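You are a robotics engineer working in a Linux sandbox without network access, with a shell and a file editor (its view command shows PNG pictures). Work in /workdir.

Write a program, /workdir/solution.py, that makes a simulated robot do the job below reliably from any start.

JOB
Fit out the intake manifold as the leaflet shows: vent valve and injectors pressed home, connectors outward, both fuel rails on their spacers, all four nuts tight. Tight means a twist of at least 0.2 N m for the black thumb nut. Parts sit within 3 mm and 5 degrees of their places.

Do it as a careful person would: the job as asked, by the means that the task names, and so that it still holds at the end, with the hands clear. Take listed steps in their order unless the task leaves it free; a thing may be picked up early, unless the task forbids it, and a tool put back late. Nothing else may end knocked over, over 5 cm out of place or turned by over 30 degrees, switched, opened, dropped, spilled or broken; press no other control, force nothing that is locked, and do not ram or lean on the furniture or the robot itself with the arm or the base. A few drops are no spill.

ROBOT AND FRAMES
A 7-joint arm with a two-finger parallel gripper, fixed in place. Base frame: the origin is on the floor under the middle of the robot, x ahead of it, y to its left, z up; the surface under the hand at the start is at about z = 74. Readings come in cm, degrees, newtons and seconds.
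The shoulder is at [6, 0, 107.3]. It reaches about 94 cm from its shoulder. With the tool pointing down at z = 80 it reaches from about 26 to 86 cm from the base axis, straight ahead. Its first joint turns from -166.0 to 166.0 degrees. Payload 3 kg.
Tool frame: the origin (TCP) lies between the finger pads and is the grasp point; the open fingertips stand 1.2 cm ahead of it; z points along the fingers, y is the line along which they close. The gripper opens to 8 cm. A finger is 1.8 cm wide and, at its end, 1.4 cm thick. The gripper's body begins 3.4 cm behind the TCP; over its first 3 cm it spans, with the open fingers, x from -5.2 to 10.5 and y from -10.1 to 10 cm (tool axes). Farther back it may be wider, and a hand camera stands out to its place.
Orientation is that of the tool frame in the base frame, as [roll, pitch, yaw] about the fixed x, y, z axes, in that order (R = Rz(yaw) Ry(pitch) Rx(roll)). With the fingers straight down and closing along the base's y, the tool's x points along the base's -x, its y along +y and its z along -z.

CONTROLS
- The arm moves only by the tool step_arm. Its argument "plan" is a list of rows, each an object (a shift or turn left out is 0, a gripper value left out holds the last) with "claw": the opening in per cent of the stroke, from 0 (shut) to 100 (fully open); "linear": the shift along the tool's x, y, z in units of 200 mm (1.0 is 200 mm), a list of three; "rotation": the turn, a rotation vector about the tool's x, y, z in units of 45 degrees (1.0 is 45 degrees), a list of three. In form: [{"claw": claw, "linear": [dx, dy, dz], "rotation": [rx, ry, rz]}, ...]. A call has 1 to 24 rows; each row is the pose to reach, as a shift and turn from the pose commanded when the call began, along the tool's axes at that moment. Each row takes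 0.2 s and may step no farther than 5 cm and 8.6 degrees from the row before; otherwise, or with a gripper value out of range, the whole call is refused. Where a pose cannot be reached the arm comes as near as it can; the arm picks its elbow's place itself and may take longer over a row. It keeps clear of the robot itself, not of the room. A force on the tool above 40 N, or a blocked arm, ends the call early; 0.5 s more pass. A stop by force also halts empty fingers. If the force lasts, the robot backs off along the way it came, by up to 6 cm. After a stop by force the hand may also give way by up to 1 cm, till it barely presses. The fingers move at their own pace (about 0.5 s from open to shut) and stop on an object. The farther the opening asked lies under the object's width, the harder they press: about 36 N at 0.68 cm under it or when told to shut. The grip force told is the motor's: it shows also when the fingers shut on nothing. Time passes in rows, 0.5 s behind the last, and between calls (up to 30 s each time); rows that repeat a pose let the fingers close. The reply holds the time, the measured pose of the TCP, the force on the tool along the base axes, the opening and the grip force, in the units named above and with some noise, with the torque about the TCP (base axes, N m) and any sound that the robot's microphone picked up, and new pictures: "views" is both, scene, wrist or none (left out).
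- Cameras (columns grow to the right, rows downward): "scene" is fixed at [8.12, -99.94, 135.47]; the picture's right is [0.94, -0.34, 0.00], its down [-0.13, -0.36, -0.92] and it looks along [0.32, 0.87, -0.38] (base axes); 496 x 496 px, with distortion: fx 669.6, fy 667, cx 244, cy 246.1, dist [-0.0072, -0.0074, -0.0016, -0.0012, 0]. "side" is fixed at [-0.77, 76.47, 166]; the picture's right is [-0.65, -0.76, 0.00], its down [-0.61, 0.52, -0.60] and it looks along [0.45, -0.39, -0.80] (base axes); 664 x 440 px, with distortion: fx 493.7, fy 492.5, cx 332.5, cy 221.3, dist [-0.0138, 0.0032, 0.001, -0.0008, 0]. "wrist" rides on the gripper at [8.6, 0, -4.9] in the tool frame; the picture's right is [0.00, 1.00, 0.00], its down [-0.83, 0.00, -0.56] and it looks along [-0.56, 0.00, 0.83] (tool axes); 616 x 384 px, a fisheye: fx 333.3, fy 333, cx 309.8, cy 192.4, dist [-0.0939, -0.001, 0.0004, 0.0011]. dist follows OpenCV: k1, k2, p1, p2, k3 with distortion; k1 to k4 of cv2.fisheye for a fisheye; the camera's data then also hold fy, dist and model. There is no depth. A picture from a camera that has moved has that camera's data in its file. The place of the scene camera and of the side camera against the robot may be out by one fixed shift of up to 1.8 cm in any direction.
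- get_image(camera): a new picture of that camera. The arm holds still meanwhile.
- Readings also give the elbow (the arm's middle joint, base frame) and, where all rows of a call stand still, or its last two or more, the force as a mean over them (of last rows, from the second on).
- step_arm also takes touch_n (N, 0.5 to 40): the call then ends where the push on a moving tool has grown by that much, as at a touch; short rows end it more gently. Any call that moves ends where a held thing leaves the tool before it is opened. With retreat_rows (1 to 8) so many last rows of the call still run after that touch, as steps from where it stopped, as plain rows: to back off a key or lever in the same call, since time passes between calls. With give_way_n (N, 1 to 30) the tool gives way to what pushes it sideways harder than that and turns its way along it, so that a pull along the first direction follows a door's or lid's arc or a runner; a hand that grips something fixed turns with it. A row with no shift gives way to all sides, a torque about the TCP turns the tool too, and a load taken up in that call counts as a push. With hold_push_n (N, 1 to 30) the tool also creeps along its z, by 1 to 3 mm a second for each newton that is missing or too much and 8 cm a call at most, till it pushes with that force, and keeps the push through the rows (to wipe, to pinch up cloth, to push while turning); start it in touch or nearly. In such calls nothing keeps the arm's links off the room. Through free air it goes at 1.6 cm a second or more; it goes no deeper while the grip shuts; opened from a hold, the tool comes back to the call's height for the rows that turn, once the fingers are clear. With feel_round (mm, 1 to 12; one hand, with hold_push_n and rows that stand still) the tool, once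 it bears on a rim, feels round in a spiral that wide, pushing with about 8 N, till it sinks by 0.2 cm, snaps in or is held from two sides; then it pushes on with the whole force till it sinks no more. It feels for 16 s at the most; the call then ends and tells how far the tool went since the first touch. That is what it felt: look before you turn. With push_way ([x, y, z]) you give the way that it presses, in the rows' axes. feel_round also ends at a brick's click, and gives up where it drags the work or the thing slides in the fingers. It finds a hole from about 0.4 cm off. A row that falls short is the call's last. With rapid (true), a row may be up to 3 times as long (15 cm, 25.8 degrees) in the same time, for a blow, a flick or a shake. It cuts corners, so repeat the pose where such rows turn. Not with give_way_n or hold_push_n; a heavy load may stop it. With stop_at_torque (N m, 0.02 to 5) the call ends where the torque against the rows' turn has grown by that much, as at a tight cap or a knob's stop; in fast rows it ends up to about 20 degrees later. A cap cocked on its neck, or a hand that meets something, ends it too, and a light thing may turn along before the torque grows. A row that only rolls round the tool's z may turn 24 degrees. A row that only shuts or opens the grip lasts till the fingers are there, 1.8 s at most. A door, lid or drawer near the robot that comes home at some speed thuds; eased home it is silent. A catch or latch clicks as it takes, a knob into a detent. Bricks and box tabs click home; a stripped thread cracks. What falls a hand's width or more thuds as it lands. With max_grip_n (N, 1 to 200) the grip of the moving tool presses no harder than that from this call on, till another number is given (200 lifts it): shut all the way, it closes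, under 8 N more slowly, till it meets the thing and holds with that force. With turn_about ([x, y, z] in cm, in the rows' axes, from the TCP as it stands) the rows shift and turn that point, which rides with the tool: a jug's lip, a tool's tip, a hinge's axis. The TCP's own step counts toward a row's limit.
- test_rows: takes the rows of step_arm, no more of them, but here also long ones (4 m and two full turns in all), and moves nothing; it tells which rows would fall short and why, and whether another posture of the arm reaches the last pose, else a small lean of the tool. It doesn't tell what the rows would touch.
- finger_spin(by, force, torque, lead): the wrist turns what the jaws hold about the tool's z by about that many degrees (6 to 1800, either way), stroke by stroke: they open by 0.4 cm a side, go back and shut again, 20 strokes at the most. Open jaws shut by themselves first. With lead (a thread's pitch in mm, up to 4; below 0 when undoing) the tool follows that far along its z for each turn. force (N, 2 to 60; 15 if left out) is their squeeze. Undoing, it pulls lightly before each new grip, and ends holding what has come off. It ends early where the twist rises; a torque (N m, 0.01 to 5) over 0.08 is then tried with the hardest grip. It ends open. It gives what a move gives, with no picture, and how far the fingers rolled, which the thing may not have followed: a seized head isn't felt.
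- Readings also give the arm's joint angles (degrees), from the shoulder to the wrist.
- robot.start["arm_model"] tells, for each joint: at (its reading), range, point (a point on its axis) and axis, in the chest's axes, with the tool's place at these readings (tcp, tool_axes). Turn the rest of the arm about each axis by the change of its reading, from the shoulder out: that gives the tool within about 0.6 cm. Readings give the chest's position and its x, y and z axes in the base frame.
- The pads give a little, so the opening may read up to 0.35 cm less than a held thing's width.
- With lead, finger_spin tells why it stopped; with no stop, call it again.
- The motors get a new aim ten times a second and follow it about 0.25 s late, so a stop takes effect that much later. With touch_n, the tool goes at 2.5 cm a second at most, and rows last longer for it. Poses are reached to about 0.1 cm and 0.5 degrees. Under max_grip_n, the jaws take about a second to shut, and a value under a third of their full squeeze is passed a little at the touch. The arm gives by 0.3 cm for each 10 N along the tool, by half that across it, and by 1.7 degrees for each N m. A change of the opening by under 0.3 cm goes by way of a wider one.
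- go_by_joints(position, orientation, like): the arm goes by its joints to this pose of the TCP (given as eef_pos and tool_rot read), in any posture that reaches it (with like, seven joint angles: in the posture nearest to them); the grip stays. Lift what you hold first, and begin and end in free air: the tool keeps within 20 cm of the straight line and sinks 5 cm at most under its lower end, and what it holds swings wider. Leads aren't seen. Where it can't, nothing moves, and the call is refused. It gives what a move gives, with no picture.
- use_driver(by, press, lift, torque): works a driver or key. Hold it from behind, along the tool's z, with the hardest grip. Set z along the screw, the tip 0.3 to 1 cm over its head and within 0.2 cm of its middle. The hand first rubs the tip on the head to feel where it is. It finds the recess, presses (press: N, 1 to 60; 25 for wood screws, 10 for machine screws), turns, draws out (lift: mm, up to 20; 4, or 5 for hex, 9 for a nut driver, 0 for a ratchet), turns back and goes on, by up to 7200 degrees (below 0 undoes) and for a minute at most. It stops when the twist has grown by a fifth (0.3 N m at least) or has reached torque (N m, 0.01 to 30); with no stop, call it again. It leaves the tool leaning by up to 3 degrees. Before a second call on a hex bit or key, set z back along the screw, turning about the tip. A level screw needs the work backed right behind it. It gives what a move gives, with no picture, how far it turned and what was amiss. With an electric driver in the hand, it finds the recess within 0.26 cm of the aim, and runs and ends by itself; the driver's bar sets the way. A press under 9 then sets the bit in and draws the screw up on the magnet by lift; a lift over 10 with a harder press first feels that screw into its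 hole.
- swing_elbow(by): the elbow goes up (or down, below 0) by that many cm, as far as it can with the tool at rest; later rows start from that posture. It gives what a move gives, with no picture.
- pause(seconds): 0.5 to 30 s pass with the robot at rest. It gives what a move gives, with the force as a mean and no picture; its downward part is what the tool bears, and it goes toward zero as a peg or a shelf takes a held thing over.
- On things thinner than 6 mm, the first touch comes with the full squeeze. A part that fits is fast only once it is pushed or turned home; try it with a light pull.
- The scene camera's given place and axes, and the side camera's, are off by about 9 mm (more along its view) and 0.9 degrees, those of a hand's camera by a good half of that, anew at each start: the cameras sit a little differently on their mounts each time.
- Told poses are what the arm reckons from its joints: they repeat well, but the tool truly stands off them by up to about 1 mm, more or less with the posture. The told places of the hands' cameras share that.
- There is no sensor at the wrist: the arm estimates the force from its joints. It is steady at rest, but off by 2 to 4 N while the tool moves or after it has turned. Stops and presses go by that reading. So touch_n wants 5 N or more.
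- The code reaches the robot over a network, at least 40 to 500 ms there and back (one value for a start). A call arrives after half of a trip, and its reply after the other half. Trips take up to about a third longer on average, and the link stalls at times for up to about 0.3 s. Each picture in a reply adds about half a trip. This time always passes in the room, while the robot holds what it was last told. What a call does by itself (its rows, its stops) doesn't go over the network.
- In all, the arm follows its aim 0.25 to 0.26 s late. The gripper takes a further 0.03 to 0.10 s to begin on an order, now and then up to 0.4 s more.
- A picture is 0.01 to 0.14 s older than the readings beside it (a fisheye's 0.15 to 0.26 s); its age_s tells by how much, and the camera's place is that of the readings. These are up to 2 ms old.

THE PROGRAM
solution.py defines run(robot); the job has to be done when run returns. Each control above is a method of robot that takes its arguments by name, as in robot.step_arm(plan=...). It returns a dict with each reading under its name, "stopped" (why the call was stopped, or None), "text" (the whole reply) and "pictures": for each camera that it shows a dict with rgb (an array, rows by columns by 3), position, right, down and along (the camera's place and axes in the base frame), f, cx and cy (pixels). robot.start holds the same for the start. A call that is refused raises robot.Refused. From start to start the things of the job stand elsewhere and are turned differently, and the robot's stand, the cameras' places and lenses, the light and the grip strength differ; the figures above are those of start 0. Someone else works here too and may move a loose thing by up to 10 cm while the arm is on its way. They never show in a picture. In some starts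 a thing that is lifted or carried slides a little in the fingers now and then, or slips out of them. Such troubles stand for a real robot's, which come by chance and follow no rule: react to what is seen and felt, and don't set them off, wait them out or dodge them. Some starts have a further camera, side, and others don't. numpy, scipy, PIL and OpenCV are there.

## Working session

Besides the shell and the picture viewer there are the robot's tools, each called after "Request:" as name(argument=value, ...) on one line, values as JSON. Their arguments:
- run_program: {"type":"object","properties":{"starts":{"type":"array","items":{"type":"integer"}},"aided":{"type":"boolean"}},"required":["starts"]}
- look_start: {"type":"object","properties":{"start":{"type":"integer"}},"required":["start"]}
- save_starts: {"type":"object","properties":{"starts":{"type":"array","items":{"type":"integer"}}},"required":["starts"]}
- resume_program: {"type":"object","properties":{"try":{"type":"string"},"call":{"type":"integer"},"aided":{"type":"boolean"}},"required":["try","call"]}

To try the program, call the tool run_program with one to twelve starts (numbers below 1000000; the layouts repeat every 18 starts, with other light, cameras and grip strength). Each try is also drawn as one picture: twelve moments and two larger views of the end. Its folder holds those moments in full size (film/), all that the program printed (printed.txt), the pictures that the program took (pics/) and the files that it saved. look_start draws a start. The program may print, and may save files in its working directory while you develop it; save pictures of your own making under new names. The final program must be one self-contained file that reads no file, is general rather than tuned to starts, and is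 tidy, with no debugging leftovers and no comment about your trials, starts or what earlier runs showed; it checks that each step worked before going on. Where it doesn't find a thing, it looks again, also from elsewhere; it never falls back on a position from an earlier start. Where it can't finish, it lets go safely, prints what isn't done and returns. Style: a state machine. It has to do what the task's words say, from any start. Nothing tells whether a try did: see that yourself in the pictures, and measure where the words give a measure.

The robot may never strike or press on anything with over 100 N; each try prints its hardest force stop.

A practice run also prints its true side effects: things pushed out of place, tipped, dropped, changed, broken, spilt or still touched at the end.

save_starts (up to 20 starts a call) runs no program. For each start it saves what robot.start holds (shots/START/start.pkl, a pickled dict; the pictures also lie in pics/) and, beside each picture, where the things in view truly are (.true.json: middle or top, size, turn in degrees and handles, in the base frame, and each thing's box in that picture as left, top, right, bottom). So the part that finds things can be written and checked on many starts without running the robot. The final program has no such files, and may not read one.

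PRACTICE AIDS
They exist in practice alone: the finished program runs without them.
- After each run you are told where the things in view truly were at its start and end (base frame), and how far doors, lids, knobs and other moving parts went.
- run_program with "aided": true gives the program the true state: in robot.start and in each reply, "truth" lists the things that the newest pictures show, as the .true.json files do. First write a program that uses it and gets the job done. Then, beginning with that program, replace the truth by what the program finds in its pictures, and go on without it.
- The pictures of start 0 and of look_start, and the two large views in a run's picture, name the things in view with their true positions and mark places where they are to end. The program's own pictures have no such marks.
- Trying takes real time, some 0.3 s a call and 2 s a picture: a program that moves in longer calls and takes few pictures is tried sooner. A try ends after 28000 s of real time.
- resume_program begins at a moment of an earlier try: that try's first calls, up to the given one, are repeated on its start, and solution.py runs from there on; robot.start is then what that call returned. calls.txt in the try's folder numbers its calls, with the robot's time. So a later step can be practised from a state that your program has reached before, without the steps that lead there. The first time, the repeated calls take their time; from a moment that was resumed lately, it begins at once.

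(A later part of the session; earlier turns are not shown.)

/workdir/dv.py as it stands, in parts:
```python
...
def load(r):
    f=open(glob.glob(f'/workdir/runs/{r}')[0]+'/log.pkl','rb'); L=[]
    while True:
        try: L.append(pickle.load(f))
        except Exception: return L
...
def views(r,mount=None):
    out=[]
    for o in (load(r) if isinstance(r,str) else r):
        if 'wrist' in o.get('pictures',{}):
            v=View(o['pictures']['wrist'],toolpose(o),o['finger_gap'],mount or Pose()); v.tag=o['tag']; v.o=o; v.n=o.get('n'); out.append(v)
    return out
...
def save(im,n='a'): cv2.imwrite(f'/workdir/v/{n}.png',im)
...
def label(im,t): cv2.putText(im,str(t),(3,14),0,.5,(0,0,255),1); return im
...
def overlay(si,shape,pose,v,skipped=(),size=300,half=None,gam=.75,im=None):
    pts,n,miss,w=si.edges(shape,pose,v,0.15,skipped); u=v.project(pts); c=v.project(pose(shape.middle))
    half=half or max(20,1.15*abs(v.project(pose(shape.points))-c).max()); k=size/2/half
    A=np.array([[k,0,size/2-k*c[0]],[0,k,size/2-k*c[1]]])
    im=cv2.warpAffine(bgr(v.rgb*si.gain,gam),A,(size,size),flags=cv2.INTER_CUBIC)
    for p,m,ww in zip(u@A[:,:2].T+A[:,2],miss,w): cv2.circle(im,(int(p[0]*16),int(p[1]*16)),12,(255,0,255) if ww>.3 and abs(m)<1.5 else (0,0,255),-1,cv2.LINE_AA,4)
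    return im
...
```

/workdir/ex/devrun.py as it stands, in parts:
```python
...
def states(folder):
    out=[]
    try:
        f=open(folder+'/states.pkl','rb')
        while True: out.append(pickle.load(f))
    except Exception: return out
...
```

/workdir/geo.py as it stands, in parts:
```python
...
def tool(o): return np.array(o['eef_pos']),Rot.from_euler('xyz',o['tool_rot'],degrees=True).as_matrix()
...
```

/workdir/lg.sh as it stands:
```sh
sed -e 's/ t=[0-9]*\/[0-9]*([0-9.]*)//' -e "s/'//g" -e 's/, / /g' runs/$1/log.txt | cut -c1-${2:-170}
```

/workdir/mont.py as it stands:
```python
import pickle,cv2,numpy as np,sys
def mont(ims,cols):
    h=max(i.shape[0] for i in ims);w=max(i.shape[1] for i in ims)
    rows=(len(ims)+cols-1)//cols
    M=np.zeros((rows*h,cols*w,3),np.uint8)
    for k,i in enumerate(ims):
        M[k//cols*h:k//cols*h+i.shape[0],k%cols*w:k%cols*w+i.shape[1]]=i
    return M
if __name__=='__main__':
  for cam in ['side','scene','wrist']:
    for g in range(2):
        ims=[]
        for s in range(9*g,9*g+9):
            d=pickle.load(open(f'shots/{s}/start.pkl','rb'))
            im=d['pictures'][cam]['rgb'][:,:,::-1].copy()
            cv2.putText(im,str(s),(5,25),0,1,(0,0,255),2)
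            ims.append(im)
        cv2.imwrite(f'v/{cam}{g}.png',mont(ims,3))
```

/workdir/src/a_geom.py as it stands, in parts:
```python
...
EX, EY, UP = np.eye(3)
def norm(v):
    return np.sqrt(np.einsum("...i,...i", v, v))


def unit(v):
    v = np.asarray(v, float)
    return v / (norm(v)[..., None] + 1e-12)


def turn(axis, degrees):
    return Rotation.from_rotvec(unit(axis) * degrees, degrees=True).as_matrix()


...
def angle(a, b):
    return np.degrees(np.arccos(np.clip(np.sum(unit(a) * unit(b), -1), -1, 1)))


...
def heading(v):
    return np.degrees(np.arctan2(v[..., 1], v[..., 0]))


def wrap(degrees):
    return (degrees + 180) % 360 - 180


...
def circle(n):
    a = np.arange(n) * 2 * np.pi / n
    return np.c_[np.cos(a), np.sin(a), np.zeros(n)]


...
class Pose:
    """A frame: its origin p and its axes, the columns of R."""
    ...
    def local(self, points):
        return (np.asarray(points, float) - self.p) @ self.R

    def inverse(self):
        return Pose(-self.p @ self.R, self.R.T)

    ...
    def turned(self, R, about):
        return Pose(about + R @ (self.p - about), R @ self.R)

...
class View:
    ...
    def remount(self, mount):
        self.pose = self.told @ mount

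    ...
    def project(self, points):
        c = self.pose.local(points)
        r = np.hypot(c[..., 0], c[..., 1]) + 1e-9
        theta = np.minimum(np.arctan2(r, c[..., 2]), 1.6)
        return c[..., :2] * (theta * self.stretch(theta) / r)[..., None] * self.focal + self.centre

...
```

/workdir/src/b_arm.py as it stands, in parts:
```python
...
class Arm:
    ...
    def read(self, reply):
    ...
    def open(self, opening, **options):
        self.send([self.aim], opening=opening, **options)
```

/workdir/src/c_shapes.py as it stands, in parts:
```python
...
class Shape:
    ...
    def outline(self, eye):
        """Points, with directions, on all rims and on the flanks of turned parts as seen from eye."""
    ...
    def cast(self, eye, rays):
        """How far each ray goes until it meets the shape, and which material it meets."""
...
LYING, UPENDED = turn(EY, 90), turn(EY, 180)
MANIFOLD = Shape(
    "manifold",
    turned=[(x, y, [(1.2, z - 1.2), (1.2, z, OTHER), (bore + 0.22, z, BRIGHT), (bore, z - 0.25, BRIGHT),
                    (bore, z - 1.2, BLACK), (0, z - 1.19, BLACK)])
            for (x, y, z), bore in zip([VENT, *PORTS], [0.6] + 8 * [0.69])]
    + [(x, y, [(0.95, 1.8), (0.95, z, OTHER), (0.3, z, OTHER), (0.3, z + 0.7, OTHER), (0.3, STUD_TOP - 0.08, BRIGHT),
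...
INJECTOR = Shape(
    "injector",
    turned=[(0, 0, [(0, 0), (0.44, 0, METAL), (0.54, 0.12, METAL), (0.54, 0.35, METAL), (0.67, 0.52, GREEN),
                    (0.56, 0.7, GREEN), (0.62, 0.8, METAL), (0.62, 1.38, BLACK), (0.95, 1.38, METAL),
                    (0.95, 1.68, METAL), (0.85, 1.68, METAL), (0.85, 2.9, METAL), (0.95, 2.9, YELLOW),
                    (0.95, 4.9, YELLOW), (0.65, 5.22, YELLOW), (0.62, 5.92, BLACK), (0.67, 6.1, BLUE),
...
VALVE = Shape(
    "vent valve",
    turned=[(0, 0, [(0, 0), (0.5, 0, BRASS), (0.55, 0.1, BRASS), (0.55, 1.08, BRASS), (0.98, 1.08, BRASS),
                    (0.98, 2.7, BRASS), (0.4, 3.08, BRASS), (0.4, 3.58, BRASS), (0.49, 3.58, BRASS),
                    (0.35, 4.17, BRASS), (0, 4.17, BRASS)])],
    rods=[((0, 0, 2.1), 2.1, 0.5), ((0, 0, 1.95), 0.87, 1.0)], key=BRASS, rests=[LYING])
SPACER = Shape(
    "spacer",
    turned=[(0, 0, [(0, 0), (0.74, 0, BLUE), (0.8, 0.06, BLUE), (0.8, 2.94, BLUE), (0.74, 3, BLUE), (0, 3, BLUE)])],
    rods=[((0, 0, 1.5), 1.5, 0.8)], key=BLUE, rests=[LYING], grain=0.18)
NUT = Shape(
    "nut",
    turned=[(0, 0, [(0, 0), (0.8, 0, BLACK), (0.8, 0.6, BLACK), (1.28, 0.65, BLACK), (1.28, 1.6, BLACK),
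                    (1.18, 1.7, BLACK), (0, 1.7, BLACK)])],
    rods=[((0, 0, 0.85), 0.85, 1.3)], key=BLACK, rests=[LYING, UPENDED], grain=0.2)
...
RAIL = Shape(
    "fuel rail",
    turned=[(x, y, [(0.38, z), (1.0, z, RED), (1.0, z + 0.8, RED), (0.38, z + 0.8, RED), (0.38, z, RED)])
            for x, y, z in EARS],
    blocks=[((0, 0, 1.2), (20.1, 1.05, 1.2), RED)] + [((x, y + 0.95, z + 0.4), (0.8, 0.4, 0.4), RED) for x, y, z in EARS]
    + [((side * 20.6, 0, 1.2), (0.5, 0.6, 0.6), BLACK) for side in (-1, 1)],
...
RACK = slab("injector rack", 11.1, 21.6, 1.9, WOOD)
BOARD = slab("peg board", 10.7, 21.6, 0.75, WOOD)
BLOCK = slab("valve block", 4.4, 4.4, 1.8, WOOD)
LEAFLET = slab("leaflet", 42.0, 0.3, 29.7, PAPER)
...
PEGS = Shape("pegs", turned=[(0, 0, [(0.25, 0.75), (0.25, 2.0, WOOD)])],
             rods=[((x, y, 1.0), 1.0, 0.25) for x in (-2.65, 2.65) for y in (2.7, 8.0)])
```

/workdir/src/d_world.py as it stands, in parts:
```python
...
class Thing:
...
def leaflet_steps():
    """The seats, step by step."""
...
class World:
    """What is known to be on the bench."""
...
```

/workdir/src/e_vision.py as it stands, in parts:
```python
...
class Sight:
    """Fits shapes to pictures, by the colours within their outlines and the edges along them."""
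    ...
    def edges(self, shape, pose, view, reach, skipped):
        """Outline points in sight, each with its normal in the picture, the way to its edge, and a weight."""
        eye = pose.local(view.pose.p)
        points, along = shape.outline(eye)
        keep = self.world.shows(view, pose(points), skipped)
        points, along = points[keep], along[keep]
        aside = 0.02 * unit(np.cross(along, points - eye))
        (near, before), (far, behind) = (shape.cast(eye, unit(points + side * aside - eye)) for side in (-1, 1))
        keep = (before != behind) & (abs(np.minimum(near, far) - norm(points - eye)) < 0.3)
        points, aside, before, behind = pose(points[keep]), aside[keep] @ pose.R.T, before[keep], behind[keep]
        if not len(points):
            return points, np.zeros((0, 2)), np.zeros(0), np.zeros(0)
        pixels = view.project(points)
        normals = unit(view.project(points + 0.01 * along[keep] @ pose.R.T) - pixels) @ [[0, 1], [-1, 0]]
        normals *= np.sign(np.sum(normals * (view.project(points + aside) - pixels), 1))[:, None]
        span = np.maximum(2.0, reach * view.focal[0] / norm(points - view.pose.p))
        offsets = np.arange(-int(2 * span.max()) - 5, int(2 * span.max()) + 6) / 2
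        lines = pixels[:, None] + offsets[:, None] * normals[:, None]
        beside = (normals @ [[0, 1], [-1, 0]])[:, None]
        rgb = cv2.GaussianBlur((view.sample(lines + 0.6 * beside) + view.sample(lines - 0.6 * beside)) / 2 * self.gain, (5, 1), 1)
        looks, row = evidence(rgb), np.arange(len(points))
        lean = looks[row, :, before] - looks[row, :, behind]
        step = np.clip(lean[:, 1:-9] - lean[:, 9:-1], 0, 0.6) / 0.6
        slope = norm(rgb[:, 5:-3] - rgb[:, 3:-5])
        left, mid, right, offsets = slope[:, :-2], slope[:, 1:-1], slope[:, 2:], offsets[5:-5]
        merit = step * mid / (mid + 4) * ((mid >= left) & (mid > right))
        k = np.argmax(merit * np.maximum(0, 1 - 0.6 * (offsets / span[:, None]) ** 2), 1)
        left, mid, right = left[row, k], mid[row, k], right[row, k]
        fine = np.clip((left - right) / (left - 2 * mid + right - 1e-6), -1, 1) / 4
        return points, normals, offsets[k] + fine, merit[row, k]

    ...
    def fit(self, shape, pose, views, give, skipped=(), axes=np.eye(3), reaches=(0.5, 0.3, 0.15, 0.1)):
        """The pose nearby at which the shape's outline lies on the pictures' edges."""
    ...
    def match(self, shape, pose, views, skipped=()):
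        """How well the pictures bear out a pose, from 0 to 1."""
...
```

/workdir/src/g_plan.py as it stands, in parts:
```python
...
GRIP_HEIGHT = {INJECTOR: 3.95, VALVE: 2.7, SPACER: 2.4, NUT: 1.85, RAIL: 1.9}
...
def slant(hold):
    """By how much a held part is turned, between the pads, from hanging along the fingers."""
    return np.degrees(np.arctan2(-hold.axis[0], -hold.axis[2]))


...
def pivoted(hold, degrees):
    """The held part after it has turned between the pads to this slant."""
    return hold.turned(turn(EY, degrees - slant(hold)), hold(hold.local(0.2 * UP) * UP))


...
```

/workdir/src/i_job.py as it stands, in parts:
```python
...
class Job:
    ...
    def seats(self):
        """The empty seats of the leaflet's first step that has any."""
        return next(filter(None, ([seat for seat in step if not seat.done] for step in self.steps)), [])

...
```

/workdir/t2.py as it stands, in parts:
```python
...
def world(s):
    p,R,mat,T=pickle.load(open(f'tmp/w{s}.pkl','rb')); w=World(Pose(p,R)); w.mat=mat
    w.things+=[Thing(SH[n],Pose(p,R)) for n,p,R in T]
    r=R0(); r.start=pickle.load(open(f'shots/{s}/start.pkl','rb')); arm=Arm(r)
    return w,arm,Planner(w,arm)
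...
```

Request:
run_program(starts=[3,5], aided=true)

```text
start 3: the program ran to its end; ended at 475 s after 163 calls; force stops 1, the hardest at 40 N; side effects: none; picture: runs/012_start3/film.png
truly, at the start (base frame, cm): rail spacer middle [3.1, -43.0, 75.5], turned 143.0 degrees; rail spacer middle [-11.7, -65.0, 75.5], turned 65.0 degrees; rail spacer middle [2.4, -81.5, 75.5], turned 135.0 degrees; rail spacer middle [-10.1, -55.9, 75.5], turned 87.0 degrees; fuel rail middle [55.8, -46.2, 75.2], turned -135.0 degrees; fuel rail middle [24.4, -78.0, 75.2], turned -136.0 degrees; fuel injector middle [39.8, -7.6, 74.9], turned 77.0 degrees; fuel injector middle [56.3, -15.0, 74.9], turned 150.0 degrees; fuel injector middle [42.7, -49.7, 74.9], turned -49.0 degrees; fuel injector middle [59.2, -22.9, 74.9], turned 120.0 degrees; fuel injector middle [46.0, -12.4, 74.9], turned 13.0 degrees; fuel injector middle [52.2, -39.4, 74.9], turned 154.0 degrees; fuel injector middle [68.4, -45.3, 74.9], turned -29.0 degrees; fuel injector middle [58.9, -34.4, 74.9], turned -172.0 degrees; black thumb nut middle [18.6, -74.3, 74.8], turned 100.0 degrees; black thumb nut middle [27.1, -67.4, 74.8], turned -56.0 degrees
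truly, at the end (base frame, cm): rail spacer middle [3.1, -43.0, 75.5], turned 143.0 degrees; rail spacer middle [-11.7, -65.0, 75.5], turned 65.0 degrees; rail spacer middle [2.4, -81.5, 75.5], turned 135.0 degrees; rail spacer middle [-10.1, -55.9, 75.5], turned 87.0 degrees; fuel rail middle [55.8, -46.2, 75.2], turned -135.0 degrees; fuel rail middle [24.4, -78.0, 75.2], turned -136.0 degrees; fuel injector middle [8.7, -68.7, 75.7], turned -140.0 degrees; fuel injector middle [56.3, -15.0, 74.9], turned 150.0 degrees; fuel injector middle [69.9, -21.9, 74.9], turned -49.0 degrees; fuel injector middle [59.2, -22.9, 74.9], turned 120.0 degrees; fuel injector middle [51.7, -3.7, 74.9], turned 15.0 degrees; fuel injector middle [5.1, -51.4, 82.3], turned -136.0 degrees; fuel injector middle [68.4, -45.3, 74.9], turned -29.0 degrees; fuel injector middle [20.7, -67.0, 82.3], turned 44.0 degrees; black thumb nut middle [18.6, -74.3, 74.8], turned 100.0 degrees; black thumb nut middle [27.1, -67.4, 74.8], turned -56.0 degrees
Not done: 6 x injector, 4 x spacer, 2 x fuel rail, 4 x nut

start 5: the program ran to its end; ended at 343 s after 128 calls; force stops 0; side effects: none; picture: runs/012_start5/film.png
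truly, at the start (base frame, cm): rail spacer middle [62.7, -7.1, 75.5], turned 149.0 degrees; rail spacer middle [48.8, 4.7, 75.5], turned -146.0 degrees; rail spacer middle [70.9, -7.0, 75.5], turned -72.0 degrees; rail spacer middle [66.5, 10.8, 74.8], turned -134.0 degrees; fuel rail middle [43.1, 68.3, 75.2], turned -44.0 degrees; fuel rail middle [76.4, 28.9, 75.2], turned -45.0 degrees; fuel injector middle [35.7, 22.7, 74.9], turned -146.0 degrees; fuel injector middle [18.3, 57.1, 74.9], turned -30.0 degrees; fuel injector middle [16.3, 54.5, 74.9], turned -131.0 degrees; fuel injector middle [37.6, 57.8, 74.9], turned 32.0 degrees; fuel injector middle [30.9, 65.4, 74.9], turned 142.0 degrees; fuel injector middle [18.2, 36.6, 74.9], turned 37.0 degrees; fuel injector middle [42.8, 55.8, 74.9], turned 62.0 degrees; fuel injector middle [10.5, 48.4, 74.9], turned -75.0 degrees; black thumb nut middle [74.8, 6.8, 75.6], turned -163.0 degrees; black thumb nut middle [39.8, 14.8, 74.8], turned 24.0 degrees
truly, at the end (base frame, cm): rail spacer middle [62.7, -7.1, 75.5], turned 149.0 degrees; rail spacer middle [48.8, 4.7, 75.5], turned -146.0 degrees; rail spacer middle [70.9, -7.0, 75.5], turned -72.0 degrees; rail spacer middle [66.5, 10.8, 74.8], turned -134.0 degrees; fuel rail middle [43.1, 68.3, 75.2], turned -44.0 degrees; fuel rail middle [76.4, 28.9, 75.2], turned -45.0 degrees; fuel injector middle [19.8, 68.0, 74.9], turned -146.0 degrees; fuel injector middle [18.3, 57.1, 74.9], turned -30.0 degrees; fuel injector middle [16.3, 54.5, 74.9], turned -131.0 degrees; fuel injector middle [5.7, 56.7, 74.9], turned 33.0 degrees; fuel injector middle [70.6, 24.2, 82.3], turned 134.0 degrees; fuel injector middle [47.1, 16.5, 82.3], turned -46.0 degrees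; fuel injector middle [55.0, 8.6, 82.3], turned -46.0 degrees; fuel injector middle [10.5, 48.4, 74.9], turned -75.0 degrees; black thumb nut middle [74.8, 6.8, 75.6], turned -163.0 degrees; black thumb nut middle [39.8, 14.8, 74.8], turned 24.0 degrees
Not done: 5 x injector, 4 x spacer, 2 x fuel rail, 4 x nut
```

```bash
cd /workdir && grep -v '^  #' runs/012_start3/log.txt | cut -c1-150; echo; grep -v '^  #' runs/012_start5/log.txt | cut -c1-150
```

```text
== LOCATE  t=0
== SURVEY  t=44
== CHOOSE  t=44
== PICK vent valve t=44
confirm 3 0.80 [0.04 3.33] at [ 23.2 -16.9   2.1] t0
grasp c0.0 w2.0/3.4 True [ 23.2 -16.9   2.7] h0 p0 r0
== RIGHT vent valve t=79
== FIT vent valve t=79
placing c0.0 [6.  0.  9.2] [ 6.   0.  11.9] h22 p0 r0
hold 0.78 [-0.55  0.06  0.26] slant 9.0 [0.28 9.64] at [ 6.5  0.2 13. ] t9
line up [ 0.04 -0.03  0.01] [0.61 8.76]
hold 0.71 [-0.98  0.09  0.45] slant 15.1 [0.19 6.25] at [ 6.3  0.2 13.2] t6
line up [ 0.03 -0.02  0.02] [0.48 6.09]
hold 0.63 [-1.31  0.15  0.63] slant 24.6 [ 0.1  11.35] at [ 6.2  0.1 13.3] t10
line up [ 0.05 -0.03  0.02] [0.42 9.73]
hold 0.61 [-1.37  0.14  0.67] slant 24.8 [0.07 2.47] at [ 6.1  0.1 13.3] t1
line up [ 0.04 -0.02  0.03] [0.08 0.84]
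felt [-0.05 -0.46  0.7 ]
home True [-0.01 -0.46  0.43] 
== CHECK vent valve t=116
check 0.00 [0. 0. 0.] [0. 0. 0.] at [ 6.   0.  11.3] t0
== CHOOSE vent valve t=130
== PICK vent valve t=130
confirm 3 0.81 [0.38 9.13] at [ 3.3 -0.8 10. ] t99
grasp c3.4 w2.0/3.4 True [ 2.7 -0.5 10.3] h-22 p0 r0
== RIGHT vent valve t=145
hold 0.86 [-0.57  0.06  0.26] slant 7.9 [0.39 8.07] at [22.  -0.1 10.5] t1
== FIT vent valve t=161
placing c0.1 [6.  0.  9.2] [ 6.6  0.  12.1] h178 p-7 r0
hold 0.78 [-0.99  0.04  0.77] slant 13.1 [0.5  9.59] at [ 5.6  0.  12.8] t5
line up [0.07 0.05 0.01] [0.58 5.3 ]
hold 0.80 [-0.84  0.07  0.68] slant 14.4 [0.24 6.79] at [ 6.1  0.  13.3] t2
line up [0.05 0.03 0.01] [0.16 1.58]
felt [0.32 0.36 0.18]
home True [ 0.33  0.35 -0.35] snap
== CHECK vent valve t=201
check 0.84 [-0.06  0.04  0.07] [-0.5  0.6  0.1] at [ 6.   0.1 11.4] t1
== CHOOSE vent valve t=209
== PICK injector t=209
confirm 3 0.66 [0.13 0.96] at [-11.   14.4   0.9] t90 TRUE [-0.08 -0.16  0.05] t90 y-49.0/128
grasp c8.9 w6.6/8.0 False [-10.9  15.3   1.5] h-90 p-9 r0
== MOVE_ASIDE injector t=227
== CHOOSE injector t=250
== PICK injector t=250
confirm 3 0.75 [0.14 1.  ] at [-25.   13.8   0.9] t89 TRUE [-0.12 -0.02 -0.01] t90 y154.0/-30
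grasp c2.3 w3.7/5.0 True [-25.7  13.6   1.9] h18 p-9 r0
== RIGHT injector t=267
hold 0.73 [ 0.42 -0.81  1.59] slant -4.6 [ 0.74 11.63] at [22.7 -0.9 10.5] t13 TRUE [ 0.09 -0.04 -0.21] t14 y-136.0/44
== FIT injector t=283
placing c0.0 [ 16.77 -10.2    5.  ] [ 16.2 -11.   10.5] h-179 p4 r0
hold 0.72 [ 0.45 -0.78  1.54] slant -4.9 [0.06 0.43] at [ 16.8 -11.1  10.5] t0 TRUE [ 0.06 -0.07 -0.12] t1 y-135.0/45
line up [0.01 0.05 0.01] [0.09 0.42]
felt [ 0.07  0.07 -0.21]
home True [ 0.08  0.07 -0.21] snap
== CHECK injector t=302
check 0.68 [ 0.02 -0.09 -0.08] [-0.5 -0.1 -0.8] at [ 16.7 -11.    8.2] t1 TRUE [ 0.08  0.05 -0.01] t0 y-136.0/44
== CHOOSE injector t=310
== PICK injector t=310
confirm 3 0.66 [0.19 0.92] at [-33.3  15.    0.9] t90 TRUE [0.09 0.03 0.01] t90 y-172.0/9
grasp c1.4 w3.7/5.0 True [-33.8  14.5   1.4] h53 p0 r0
== RIGHT injector t=325
hold 0.73 [ 0.06 -0.81  1.2 ] slant 0.2 [0.65 9.74] at [22.5 -0.9 10.6] t8 TRUE [ 0.12 -0.15 -0.16] t10 y-135.0/45
== FIT injector t=339
placing c0.2 [16.77 10.2   5.  ] [16.8 11.  10.1] h0 p0 r0
hold 0.73 [ 0.18 -0.83  1.1 ] slant -0.5 [0.12 1.07] at [16.7 11.1 10.6] t1 TRUE [ 0.17  0.02 -0.07] t2 y45.0/-134
line up [ 0.04 -0.03  0.01] [0.18 1.07]
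felt [-0.05 -0.05 -0.15]
home True [-0.05 -0.06 -0.16] snap
== CHECK injector t=365
check 0.74 [-0.14 -0.17  0.  ] [-1.5  0.5 -2.9] at [16.7 11.   8.3] t2 TRUE [-0.06  0.11  0.  ] t0 y44.0/-138
== CHOOSE injector t=371
== PICK injector t=371
confirm 3 0.63 [0.18 0.78] at [-39.8  -9.7   0.9] t89 TRUE [0.04 0.04 0.02] t90 y13.0/-170
grasp c9.2 w1.9/3.4 False [-41.4 -10.8   1.4] h60 p0 r0
== MOVE_ASIDE injector t=385
== CHOOSE injector t=401
== PICK injector t=401
confirm 3 0.64 [0.13 0.92] at [-38.8 -17.4   0.9] t89 TRUE [-0.03 -0.07  0.03] t90 y77.0/-108
grasp c1.8 w3.7/5.0 True [-39.1 -16.9   1.6] h-58 p-19 r0
== RIGHT injector t=416
SETBACK the injector slipped out
== RECOVER injector t=429
== CHOOSE injector t=444
== PICK injector t=444
confirm 3 0.69 [0.09 1.51] at [22.4  0.9  1.7] t90 TRUE [-0.1   0.01  0.05] t90 y-98.0/78
grasp c12.6 w4.3/6.0 False [23.  -0.1  2.6] h165 p-29 r0
== MOVE_ASIDE injector t=463
SETBACK no free place
== RECOVER injector t=463
== MOVE_ASIDE injector t=463
SETBACK no free place
== RECOVER injector t=463
== MOVE_ASIDE injector t=463
SETBACK no free place
== RECOVER injector t=463
== MOVE_ASIDE injector t=463
SETBACK no free place
== RECOVER injector t=463
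== MOVE_ASIDE injector t=463
SETBACK no free place
== RECOVER injector t=463
== MOVE_ASIDE injector t=463
SETBACK no free place
== RECOVER injector t=463
== MOVE_ASIDE injector t=463
SETBACK no free place
== RECOVER injector t=463
== MOVE_ASIDE injector t=463
SETBACK no free place
== RECOVER injector t=463
== MOVE_ASIDE injector t=463
SETBACK no free place
== RECOVER injector t=463
== MOVE_ASIDE injector t=463
SETBACK no free place
== RECOVER injector t=463
== MOVE_ASIDE injector t=463
SETBACK no free place
== RECOVER injector t=463
== MOVE_ASIDE injector t=463
SETBACK no free place
== RECOVER injector t=463
== LEAVE injector t=463

== LOCATE  t=0
== SURVEY  t=42
== CHOOSE  t=42
== PICK vent valve t=42
confirm 3 0.85 [ 0.03 26.35] at [48.   9.3  2.1] t0
grasp c1.8 w2.0/3.4 True [48.   9.3  2.7] h30 p-29 r0
== RIGHT vent valve t=83
== FIT vent valve t=83
placing c1.1 [6.  0.  9.2] [ 6.  -0.  11.9] h96 p-30 r0
hold 0.83 [-0.08  0.04  0.02] slant 29.9 [0.06 3.05] at [ 6.  -0.  13.3] t0
line up [-0.01  0.04  0.01] [0.04 0.44]
felt [0.09 0.14 0.3 ]
home True [0.07 0.12 0.02] snap
== CHECK vent valve t=120
check 0.86 [-0.01  0.11  0.03] [-2.2 -0.7  0. ] at [ 6.   0.2 11.3] t2
== CHOOSE vent valve t=125
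== PICK injector t=125
confirm 3 0.76 [0.12 0.69] at [ -6.9 -14.7   0.9] t90 TRUE [-0.05 -0.06  0.04] t90 y-146.0/35
grasp c10.2 w6.6/8.0 False [ -7.  -15.6   1.6] h90 p-9 r0
== MOVE_ASIDE injector t=138
== CHOOSE injector t=156
== PICK injector t=156
confirm 3 0.71 [0.04 0.39] at [-25.2  13.6   1. ] t90 TRUE [-0.02 -0.12  0.11] t90 y62.0/-119
grasp c2.9 w3.7/5.0 True [-24.5  13.8   1.7] h-162 p19 r0
== RIGHT injector t=168
hold 0.74 [ 0.65 -0.77  1.59] slant -8.1 [ 1.06 10.61] at [23.1 -0.7 10.1] t16 TRUE [-0.11 -0.11 -0.  ] t16 y-45.0/138
== FIT injector t=180
placing c0.1 [ 16.77 -10.2    5.  ] [ 15.9 -10.9  10.4] h177 p8 r0
hold 0.67 [ 0.52 -0.79  1.69] slant -7.4 [0.13 2.11] at [ 16.6 -11.   10.4] t1 TRUE [ 0.05  0.   -0.07] t0 y-48.0/133
line up [-0.01 -0.04  0.01] [0.24 2.12]
home True [-0.05  0.05 -0.17] snap
== CHECK injector t=198
check 0.64 [-0.02 -0.09 -0.09] [-0.6  0.1 -1.7] at [ 16.8 -11.    8.2] t1 TRUE [ 0.02 -0.06 -0.04] t0 y-46.0/133
== CHOOSE injector t=206
== PICK injector t=206
confirm 3 0.73 [0.2  5.13] at [-29.  -17.2   0.8] t91 TRUE [ 0.03  0.03 -0.09] t90 y37.0/-137
grasp c3.3 w3.6/4.4 True [-28.4 -17.4   1.6] h171 p0 r-4
== RIGHT injector t=220
hold 0.72 [ 0.41 -0.79  1.47] slant -4.4 [0.56 4.55] at [22.8 -0.8 10.6] t12 TRUE [-0.01 -0.05 -0.1 ] t13 y-45.0/136
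== FIT injector t=232
placing c0.1 [  5.59 -10.2    5.  ] [  5.1 -11.   10.4] h178 p4 r0
hold 0.68 [ 0.58 -0.78  1.46] slant -7.0 [0.08 3.05] at [  5.7 -11.   10.6] t3 TRUE [ 0.09 -0.02 -0.07] t3 y-47.0/134
line up [-0.05 -0.06  0.01] [0.22 3.04]
home True [-0.03  0.08 -0.13] snap
== CHECK injector t=249
check 0.70 [-0.05  0.03 -0.16] [ 1.   0.3 -2.1] at [  5.6 -11.    8.2] t1 TRUE [ 0.03 -0.04 -0.08] t0 y-46.0/133
== CHOOSE injector t=256
== PICK injector t=256
confirm 3 0.71 [0.09 0.64] at [-30.4  11.4   0.9] t91 TRUE [-0.12 -0.06  0.08] t90 y32.0/-145
grasp c8.5 w6.6/8.0 False [-30.2  12.2   1.5] h74 p0 r0
== MOVE_ASIDE injector t=270
== CHOOSE injector t=286
== PICK injector t=286
confirm 3 0.59 [0.11 1.35] at [-40.4  12.2   0.9] t90 TRUE [-0.06 -0.    0.1 ] t90 y142.0/-39
grasp c1.4 w3.7/5.0 True [-40.4  12.8   1.5] h-84 p-9 r0
== RIGHT injector t=298
hold 0.74 [ 0.21 -0.79  1.22] slant 3.9 [0.93 9.52] at [22.7 -0.8 10.4] t4 TRUE [-0.01 -0.07 -0.13] t6 y-45.0/136
== FIT injector t=311
placing c0.2 [16.77 10.2   5.  ] [16.9 11.  10.2] h-1 p-3 r0
hold 0.76 [ 0.16 -0.81  1.25] slant 4.1 [0.05 0.7 ] at [16.8 11.  10.5] t0 TRUE [ 0.09 -0.06 -0.19] t1 y134.0/-46
line up [ 0.09  0.02 -0.01] [0.09 0.7 ]
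felt [ 0.04 -0.09 -0.19]
home True [ 0.04 -0.09 -0.19] snap
== CHECK injector t=335
check 0.70 [-0.09 -0.11 -0.11] [-1.4  0.9 -2.3] at [16.8 11.   8.2] t2 TRUE [-0.03 -0.04 -0.08] t0 y134.0/-47
== CHOOSE injector t=340
== LEAVE injector t=340
```

```bash
cd /workdir && cat > fv.py <<'E'
from dv import *
# fv.py run filter(kind:name) [from:to] size cols : overlays of logged fits
SH={s.name:s for s in (INJECTOR,VALVE,SPACER,NUT,RAIL,RACK,BOARD,BLOCK,LEAFLET,PEGS)}
def pk(f):
    f=open(f,'rb'); L=[]
    while True:
        try: L.append(pickle.load(f))
        except Exception: return L
def state(run,n):
    d=[x for x in pk(f'runs/{run}/states.pkl') if x['n']<=n][-1]
    w=World(Pose(*d['frame'])); w.mat=d['mat']; steps=leaflet_steps(); seats=sum(steps,[])
    for s,x in zip(seats,d['done']): s.done=x
    for nm,p,k in d['things']:
        w.things.append(Thing(SH[nm],Pose(*p))); w.things[-1].seat=None if k is None else seats[k]
    si=Sight.__new__(Sight); si.world=w; si.gain=d['gain']
    return w,si,Pose(*d['mount']),steps
if __name__=='__main__':
    run=sys.argv[1]; kind,name=sys.argv[2].split(':'); a,b=map(int,sys.argv[3].split(':')); V=views(run); ims=[]
    for n,k,nm,p,R in pk(f'runs/{run}/fits.pkl'):
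        if k.startswith(kind) and name in nm and a<=n<=b:
            w,si,m,_=state(run,n); pose=Pose(p,R); sk=[t for t in w.things if t.shape.name==nm]
            for v in [v for v in V if v.n<=n][-(2 if k.startswith('check') else 1):]:
                v.remount(m); ims.append(label(overlay(si,SH[nm],pose,v,sk,int(sys.argv[4])),'%d %s'%(n,k)))
    save(mont(ims,int(sys.argv[5])))
E
python3 fv.py 012_start3 hold:valve 0:200 260 4; ./lg.sh 012_start3 120 | sed -n '/RIGHT injector t=416/,/RECOVER/p'; ./lg.sh 012_start3 140| sed -n '/FIT vent valve t=79/,/CHECK/p' | grep '#'; ls runs | tr '\n' ' '
```

```text
== RIGHT injector t=416
  #148 24  p=[7.87 -62.79 85.81] F=[-2.4 1.3 0.0] gap=3.39/31  {stops so far: 1 the hardest at 40 N}
  #149 1 {max_grip_n: 3} p=[7.87 -62.79 85.81] F=[-2.4 1.5 -0.3] gap=3.49/4  {stops so far: 1 the hardest at 40 N}
  #150 17 {touch_n: 9} p=[8.85 -61.69 86.45] F=[-0.6 0.0 0.3] gap=2.53/0 stopped in row 16: the held thing left the tool
  #151 1 {max_grip_n: 200} p=[8.95 -61.67 86.51] F=[0.5 -0.2 1.3] gap=0.00/26  {stops so far: 1 the hardest at 40 N}
  #152 4P  p=[7.97 -62.76 86.52] F=[1.1 -1.2 -0.1] gap=0.00/26  {stops so far: 1 the hardest at 40 N}
SETBACK the injector slipped out
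== RECOVER injector t=429
  #19 10  p=[20.46 -51.65 89.44] F=[0.2 -0.1 -0.9] gap=1.89/34  
  #20 5P  p=[20.38 -51.69 87.9] F=[1.1 0.7 -1.7] gap=1.89/34  
  #21 5P  p=[20.64 -51.12 88.14] F=[0.1 1.1 -1.6] gap=1.89/34  
  #22 4P  p=[20.75 -50.65 88.16] F=[-0.8 -0.1 -1.7] gap=1.89/34  
  #23 5P  p=[20.89 -50.29 88.03] F=[0.2 -0.7 -1.0] gap=1.89/34  
  #24 3  p=[20.93 -50.2 87.65] F=[0.7 0.7 -1.0] gap=1.89/34  
  #25 11 {touch_n: 5} p=[20.93 -50.21 87.1] F=[-1.1 -0.2 -0.1] gap=1.89/34 stopped in row 7: the force on the tool changed by as much as was
  #26 4 {hold_push_n: 8 feel_round: 4} p=[20.87 -50.67 86.7] F=[-2.0 0.9 1.6] gap=1.89/34 stopped in row 4: it sank and bears again or is he
  #27 3  p=[20.87 -50.67 86.69] F=[-3.2 1.5 6.9] gap=1.89/34  
  #28 3  p=[20.87 -50.69 86.59] F=[-4.0 2.7 10.8] gap=1.89/34  
  #29 3  p=[20.87 -50.68 86.57] F=[-3.9 4.0 12.6] gap=1.89/34  
  #30 3  p=[20.89 -50.68 86.54] F=[-4.8 5.8 14.8] gap=1.89/35  
  #31 3  p=[20.9 -50.66 86.5] F=[-5.3 6.1 16.9] gap=1.89/34  
  #32 3  p=[20.9 -50.65 86.47] F=[-5.7 6.1 17.5] gap=1.89/34  
  #33 3  p=[20.91 -50.67 86.43] F=[-5.7 6.1 17.9] gap=1.89/35  
  #34 1  p=[20.91 -50.61 86.53] F=[-0.7 0.1 -0.3] gap=2.78/0  
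  #35 4  p=[21.72 -48.6 90.55] F=[0.1 0.0 -0.7] gap=2.78/0  
002_start0 003_start0 005_start0 005_start2 006_start1 006_start10 006_start11 006_start12 006_start14 006_start3 006_start4 006_start5 006_start6 006_start7 006_start8 006_start9 007_start0 007_start18 008_start1 008_start18 008_start36 008_start5 009_start18 009_start36 009_start5 010_start0 010_start18 010_start36 010_start54 011_start0 011_start18 011_start36 012_start3 012_start5 
```

View /workdir/v/a.png

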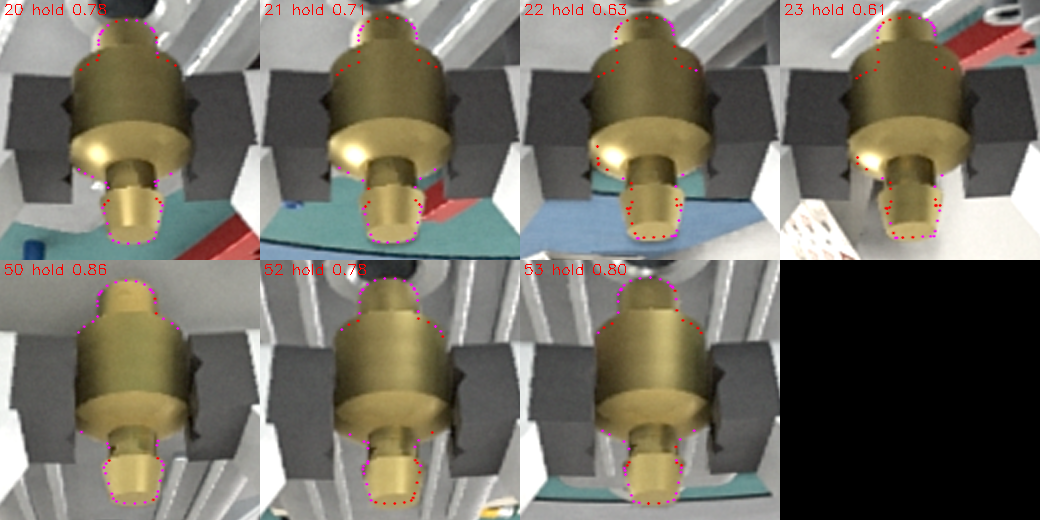

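```bash
cd /workdir && cat > g22.py <<'E'
from fv import *
def rims(si,shape,pose,v,size=400):
    im=overlay(si,shape,pose,v,si.world.things[2:],size); eye=pose.local(v.pose.p)
    P,_=shape.outline(eye); vis=shape.cast(eye,unit(P-eye))[0]>norm(P-eye)-0.08
    c=v.project(pose(shape.middle)); half=max(20,1.15*abs(v.project(pose(shape.points))-c).max()); k=size/2/half
    for p in (v.project(pose(P[vis]))-c)*k+size/2: cv2.circle(im,(int(p[0]*16),int(p[1]*16)),14,(255,255,0),-1,cv2.LINE_AA,4)
    return im
if __name__=='__main__':
  ims=[]
  for run,n,sl in (('012_start3',20,0),('012_start5',None,30)):
    F=[f for f in pk(f'runs/{run}/fits.pkl') if f[1].startswith('hold')]; n=F[0][0]
    w,si,m,_=state(run,n); v=[v for v in views(run,m) if v.n==n][0]
    h=pivoted(Pose([0,0,2.7],UPENDED),sl); h=Pose([0,0,2.7],UPENDED).turned(turn(EY,sl),np.zeros(3))
    ims.append(rims(si,VALVE,v.tool@h,v,500))
  save(mont(ims,2))
E
python3 g22.py; ./lg.sh 009_start5 110 | tail -22
```

```text
    q [  25.5   29.8  -25.    95.2   29.7   76.5 -145.2] [   2.   27.    3.   96.   17.   72. -137.] [0.03 0.1
s0
  #2 3  p=[66.97 10.36 83.7] F=[-0.7 -2.5 -1.8] gap=3.02/0  
  #3 2P {touch_n: 7} p=[66.94 10.37 75.61] F=[0.7 0.2 -0.3] gap=3.02/0  
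  #4 1 {max_grip_n: 8} p=[66.93 10.38 75.61] F=[0.4 0.1 0.1] gap=1.55/8  
  #5 4  p=[66.86 10.38 93.58] F=[0.0 -0.8 0.6] gap=1.55/8  
  #6 5  p=[65.89 13.2 93.05] F=[0.2 -1.2 0.0] gap=1.55/8  
    q [  39.3   23.4  -28.6  111.9   14.9   48.4 -132.5] [  12.   21.    0.  112.    0.   47. -123.] [0.08 0.2
s1
  #7 3P  p=[65.93 13.24 85.97] F=[0.1 -0.3 -0.7] gap=1.55/8  
    truth rail spacer [65.8 13.4 85.0] -131.0 113 [83.6 86.4]
  #8 1 {max_grip_n: 3} p=[65.93 13.25 85.98] F=[0.0 -0.5 -0.9] gap=1.56/3  
p83.0
  #9 3P {touch_n: 8} p=[65.94 13.19 83.01] F=[1.0 -1.0 1.2] gap=1.56/3  
    truth rail spacer [66.0 13.1 82.3] -145.0 32 [80.5 84.0]
p80.2
  #10 3P {touch_n: 8} p=[65.89 13.24 80.19] F=[1.4 -1.3 0.0] gap=1.56/3  
    truth rail spacer [66.0 13.1 79.4] -145.0 28 [77.7 81.2]
  #11 1 {max_grip_n: 15} p=[65.9 13.24 80.19] F=[1.0 -0.7 0.0] gap=1.55/14  
up
  #12 5P  p=[66.42 12.66 92.06] F=[-0.1 0.0 -0.8] gap=1.55/13  
    truth rail spacer [66.5 12.5 91.3] -145.0 28 [89.5 93.0]
```

View /workdir/v/a.png

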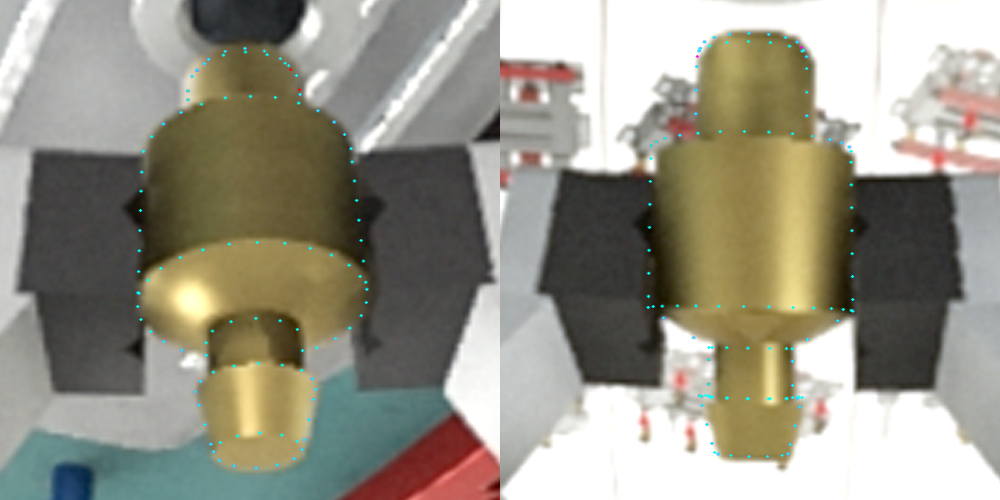

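```bash
cd /workdir && python3 - <<'E'
s=open('src/e_vision.py').read()
s=s.replace("""        keep = (before != behind) & (abs(np.minimum(near, far) - norm(points - eye)) < 0.3)
""","""        creases = norm(eye - shape.middle) < 13 and shape is not MANIFOLD  # from close by, shading shows them too
        keep = ((before != behind) | creases) & (abs(np.minimum(near, far) - norm(points - eye)) < 0.3)
""")
s=s.replace("""        step = np.clip(lean[:, 1:-9] - lean[:, 9:-1], 0, 0.6) / 0.6
""","""        step = np.clip(lean[:, 1:-9] - lean[:, 9:-1], 0.4 * creases * (reach < 0.35), 0.6) / 0.6
""")
open('src/e_vision.py','w').write(s)
E
cat > g23.py <<'E'
from fv import *
def meas(si,shape,v,hold,give,sk,reaches):
    axis=v.tool.R@hold.axis; across=unit(np.cross(v.tool.R[:,1],axis))
    p=si.fit(shape,v.tool@hold,[v],give,sk,np.c_[across,np.cross(axis,across),axis],reaches); h=v.tool.inverse()@p
    return p,'%.2f %s sl%.1f foot%s'%(si.match(shape,p,[v],sk),h(GRIP_HEIGHT[shape]*UP),slant(h),h.p)
for run,sl in (('012_start3',0),('012_start5',30)):
    V=views(run)
    for n,k,nm,p,R in pk(f'runs/{run}/fits.pkl'):
        if not k.startswith('hold'): continue
        w,si,m,_=state(run,n); v=[v for v in V if v.n==n][0]; v.remount(m); sh=SH[nm]; sk=[t for t in w.things if t.shape is sh]
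        if sh is VALVE:
            h=Pose([0,0,2.7],UPENDED).turned(turn(EY,sl),np.zeros(3))
            print(n,meas(si,sh,v,h,(.3,.1,.5,3,10,8),sk,(.3,.15,.1,.1))[1],'|',meas(si,sh,v,v.tool.inverse()@Pose(p,R),(.6,.1,.5,3,20,8),sk,(.3,.3,.15,.15,.1,.1))[1])
        else:
            P,t=meas(si,sh,v,v.tool.inverse()@Pose(p,R),(.6,.1,.5,3,20,8),sk,(.3,.15,.1,.1)); c=P(sh.middle); T=min(v.o['truth'],key=lambda t:norm(t['centre']-c))
            print(n,t,(T['centre']-c)@v.tool.R,T['tilt'],round(angle(P.axis,UP),1),round(wrap(T['yaw']+180-heading(P.R[:,0])),1))
E
python3 g23.py
```

```text
20 0.86 [ 0.17  0.01 -0.1 ] sl-0.2 foot[0.16 0.04 2.6 ] | 0.85 [ 0.15  0.02 -0.09] sl-0.1 foot[0.15 0.05 2.61]
21 0.84 [ 0.17  0.01 -0.11] sl-0.3 foot[0.16 0.02 2.59] | 0.85 [ 0.12  0.01 -0.08] sl-0.2 foot[0.11 0.03 2.62]
22 0.83 [ 0.2   0.02 -0.12] sl-0.0 foot[0.2  0.02 2.58] | 0.73 [-1.07  0.09  0.47] sl25.2 foot[0.08 0.02 2.91]
23 0.82 [ 0.22 -0.01 -0.11] sl0.3 foot[ 0.23 -0.01  2.59] | 0.74 [-1.05  0.06  0.48] sl25.0 foot[ 0.09 -0.    2.93]
50 0.86 [-0.19  0.04  0.02] sl4.2 foot[0.01 0.02 2.71] | 0.86 [-0.25  0.04  0.07] sl4.6 foot[-0.04  0.02  2.76]
52 0.86 [-0.22  0.02  0.26] sl4.4 foot[-0.01  0.02  2.95] | 0.86 [-0.34  0.03  0.34] sl5.5 foot[-0.08  0.02  3.03]
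53 0.83 [-0.15  0.04  0.29] sl4.9 foot[0.08 0.02 2.98] | 0.84 [-0.25  0.05  0.36] sl5.7 foot[0.01 0.02 3.04]
94 0.80 [ 0.53 -0.8   1.48] sl-5.4 foot[ 0.16 -0.85  5.41] [-0.01 -0.05 -0.1 ] 14 13.5 -0.9
96 0.79 [ 0.51 -0.78  1.49] sl-5.1 foot[ 0.16 -0.82  5.42] [ 0.01 -0.08 -0.07] 1 0.6 0.0
116 0.82 [ 0.2  -0.8   1.07] sl-0.9 foot[ 0.14 -0.82  5.02] [-0.01 -0.15 -0.04] 10 8.9 -0.3
119 0.75 [ 0.24 -0.82  1.06] sl-1.1 foot[ 0.16 -0.83  5.01] [ 0.13  0.01 -0.03] 2 1.1 -1.0
20 0.81 [ 0.05  0.04 -0.07] sl32.0 foot[1.48 0.05 2.22] | 0.82 [ 0.05  0.04 -0.07] sl32.1 foot[1.48 0.05 2.22]
54 0.79 [ 0.64 -0.78  1.59] sl-8.2 foot[ 0.08 -0.8   5.5 ] [-0.09 -0.1  -0.  ] 16 16.2 -2.5
56 0.76 [ 0.55 -0.77  1.64] sl-7.8 foot[ 0.02 -0.78  5.56] [-0.   -0.01 -0.03] 0 0.3 -2.1
78 0.79 [ 0.51 -0.78  1.37] sl-5.2 foot[ 0.15 -0.81  5.31] [-0.12 -0.06 -0.01] 13 13.1 -2.7
80 0.78 [ 0.63 -0.77  1.42] sl-7.2 foot[ 0.14 -0.88  5.34] [ 0.03 -0.03 -0.03] 3 3.3 -1.8
112 0.82 [ 0.18 -0.8   1.25] sl4.0 foot[ 0.46 -0.78  5.19] [ 0.03 -0.06 -0.15] 6 4.1 -0.6
115 0.77 [ 0.16 -0.8   1.25] sl4.1 foot[ 0.44 -0.8   5.19] [ 0.09 -0.07 -0.19] 1 0.4 -0.5
```

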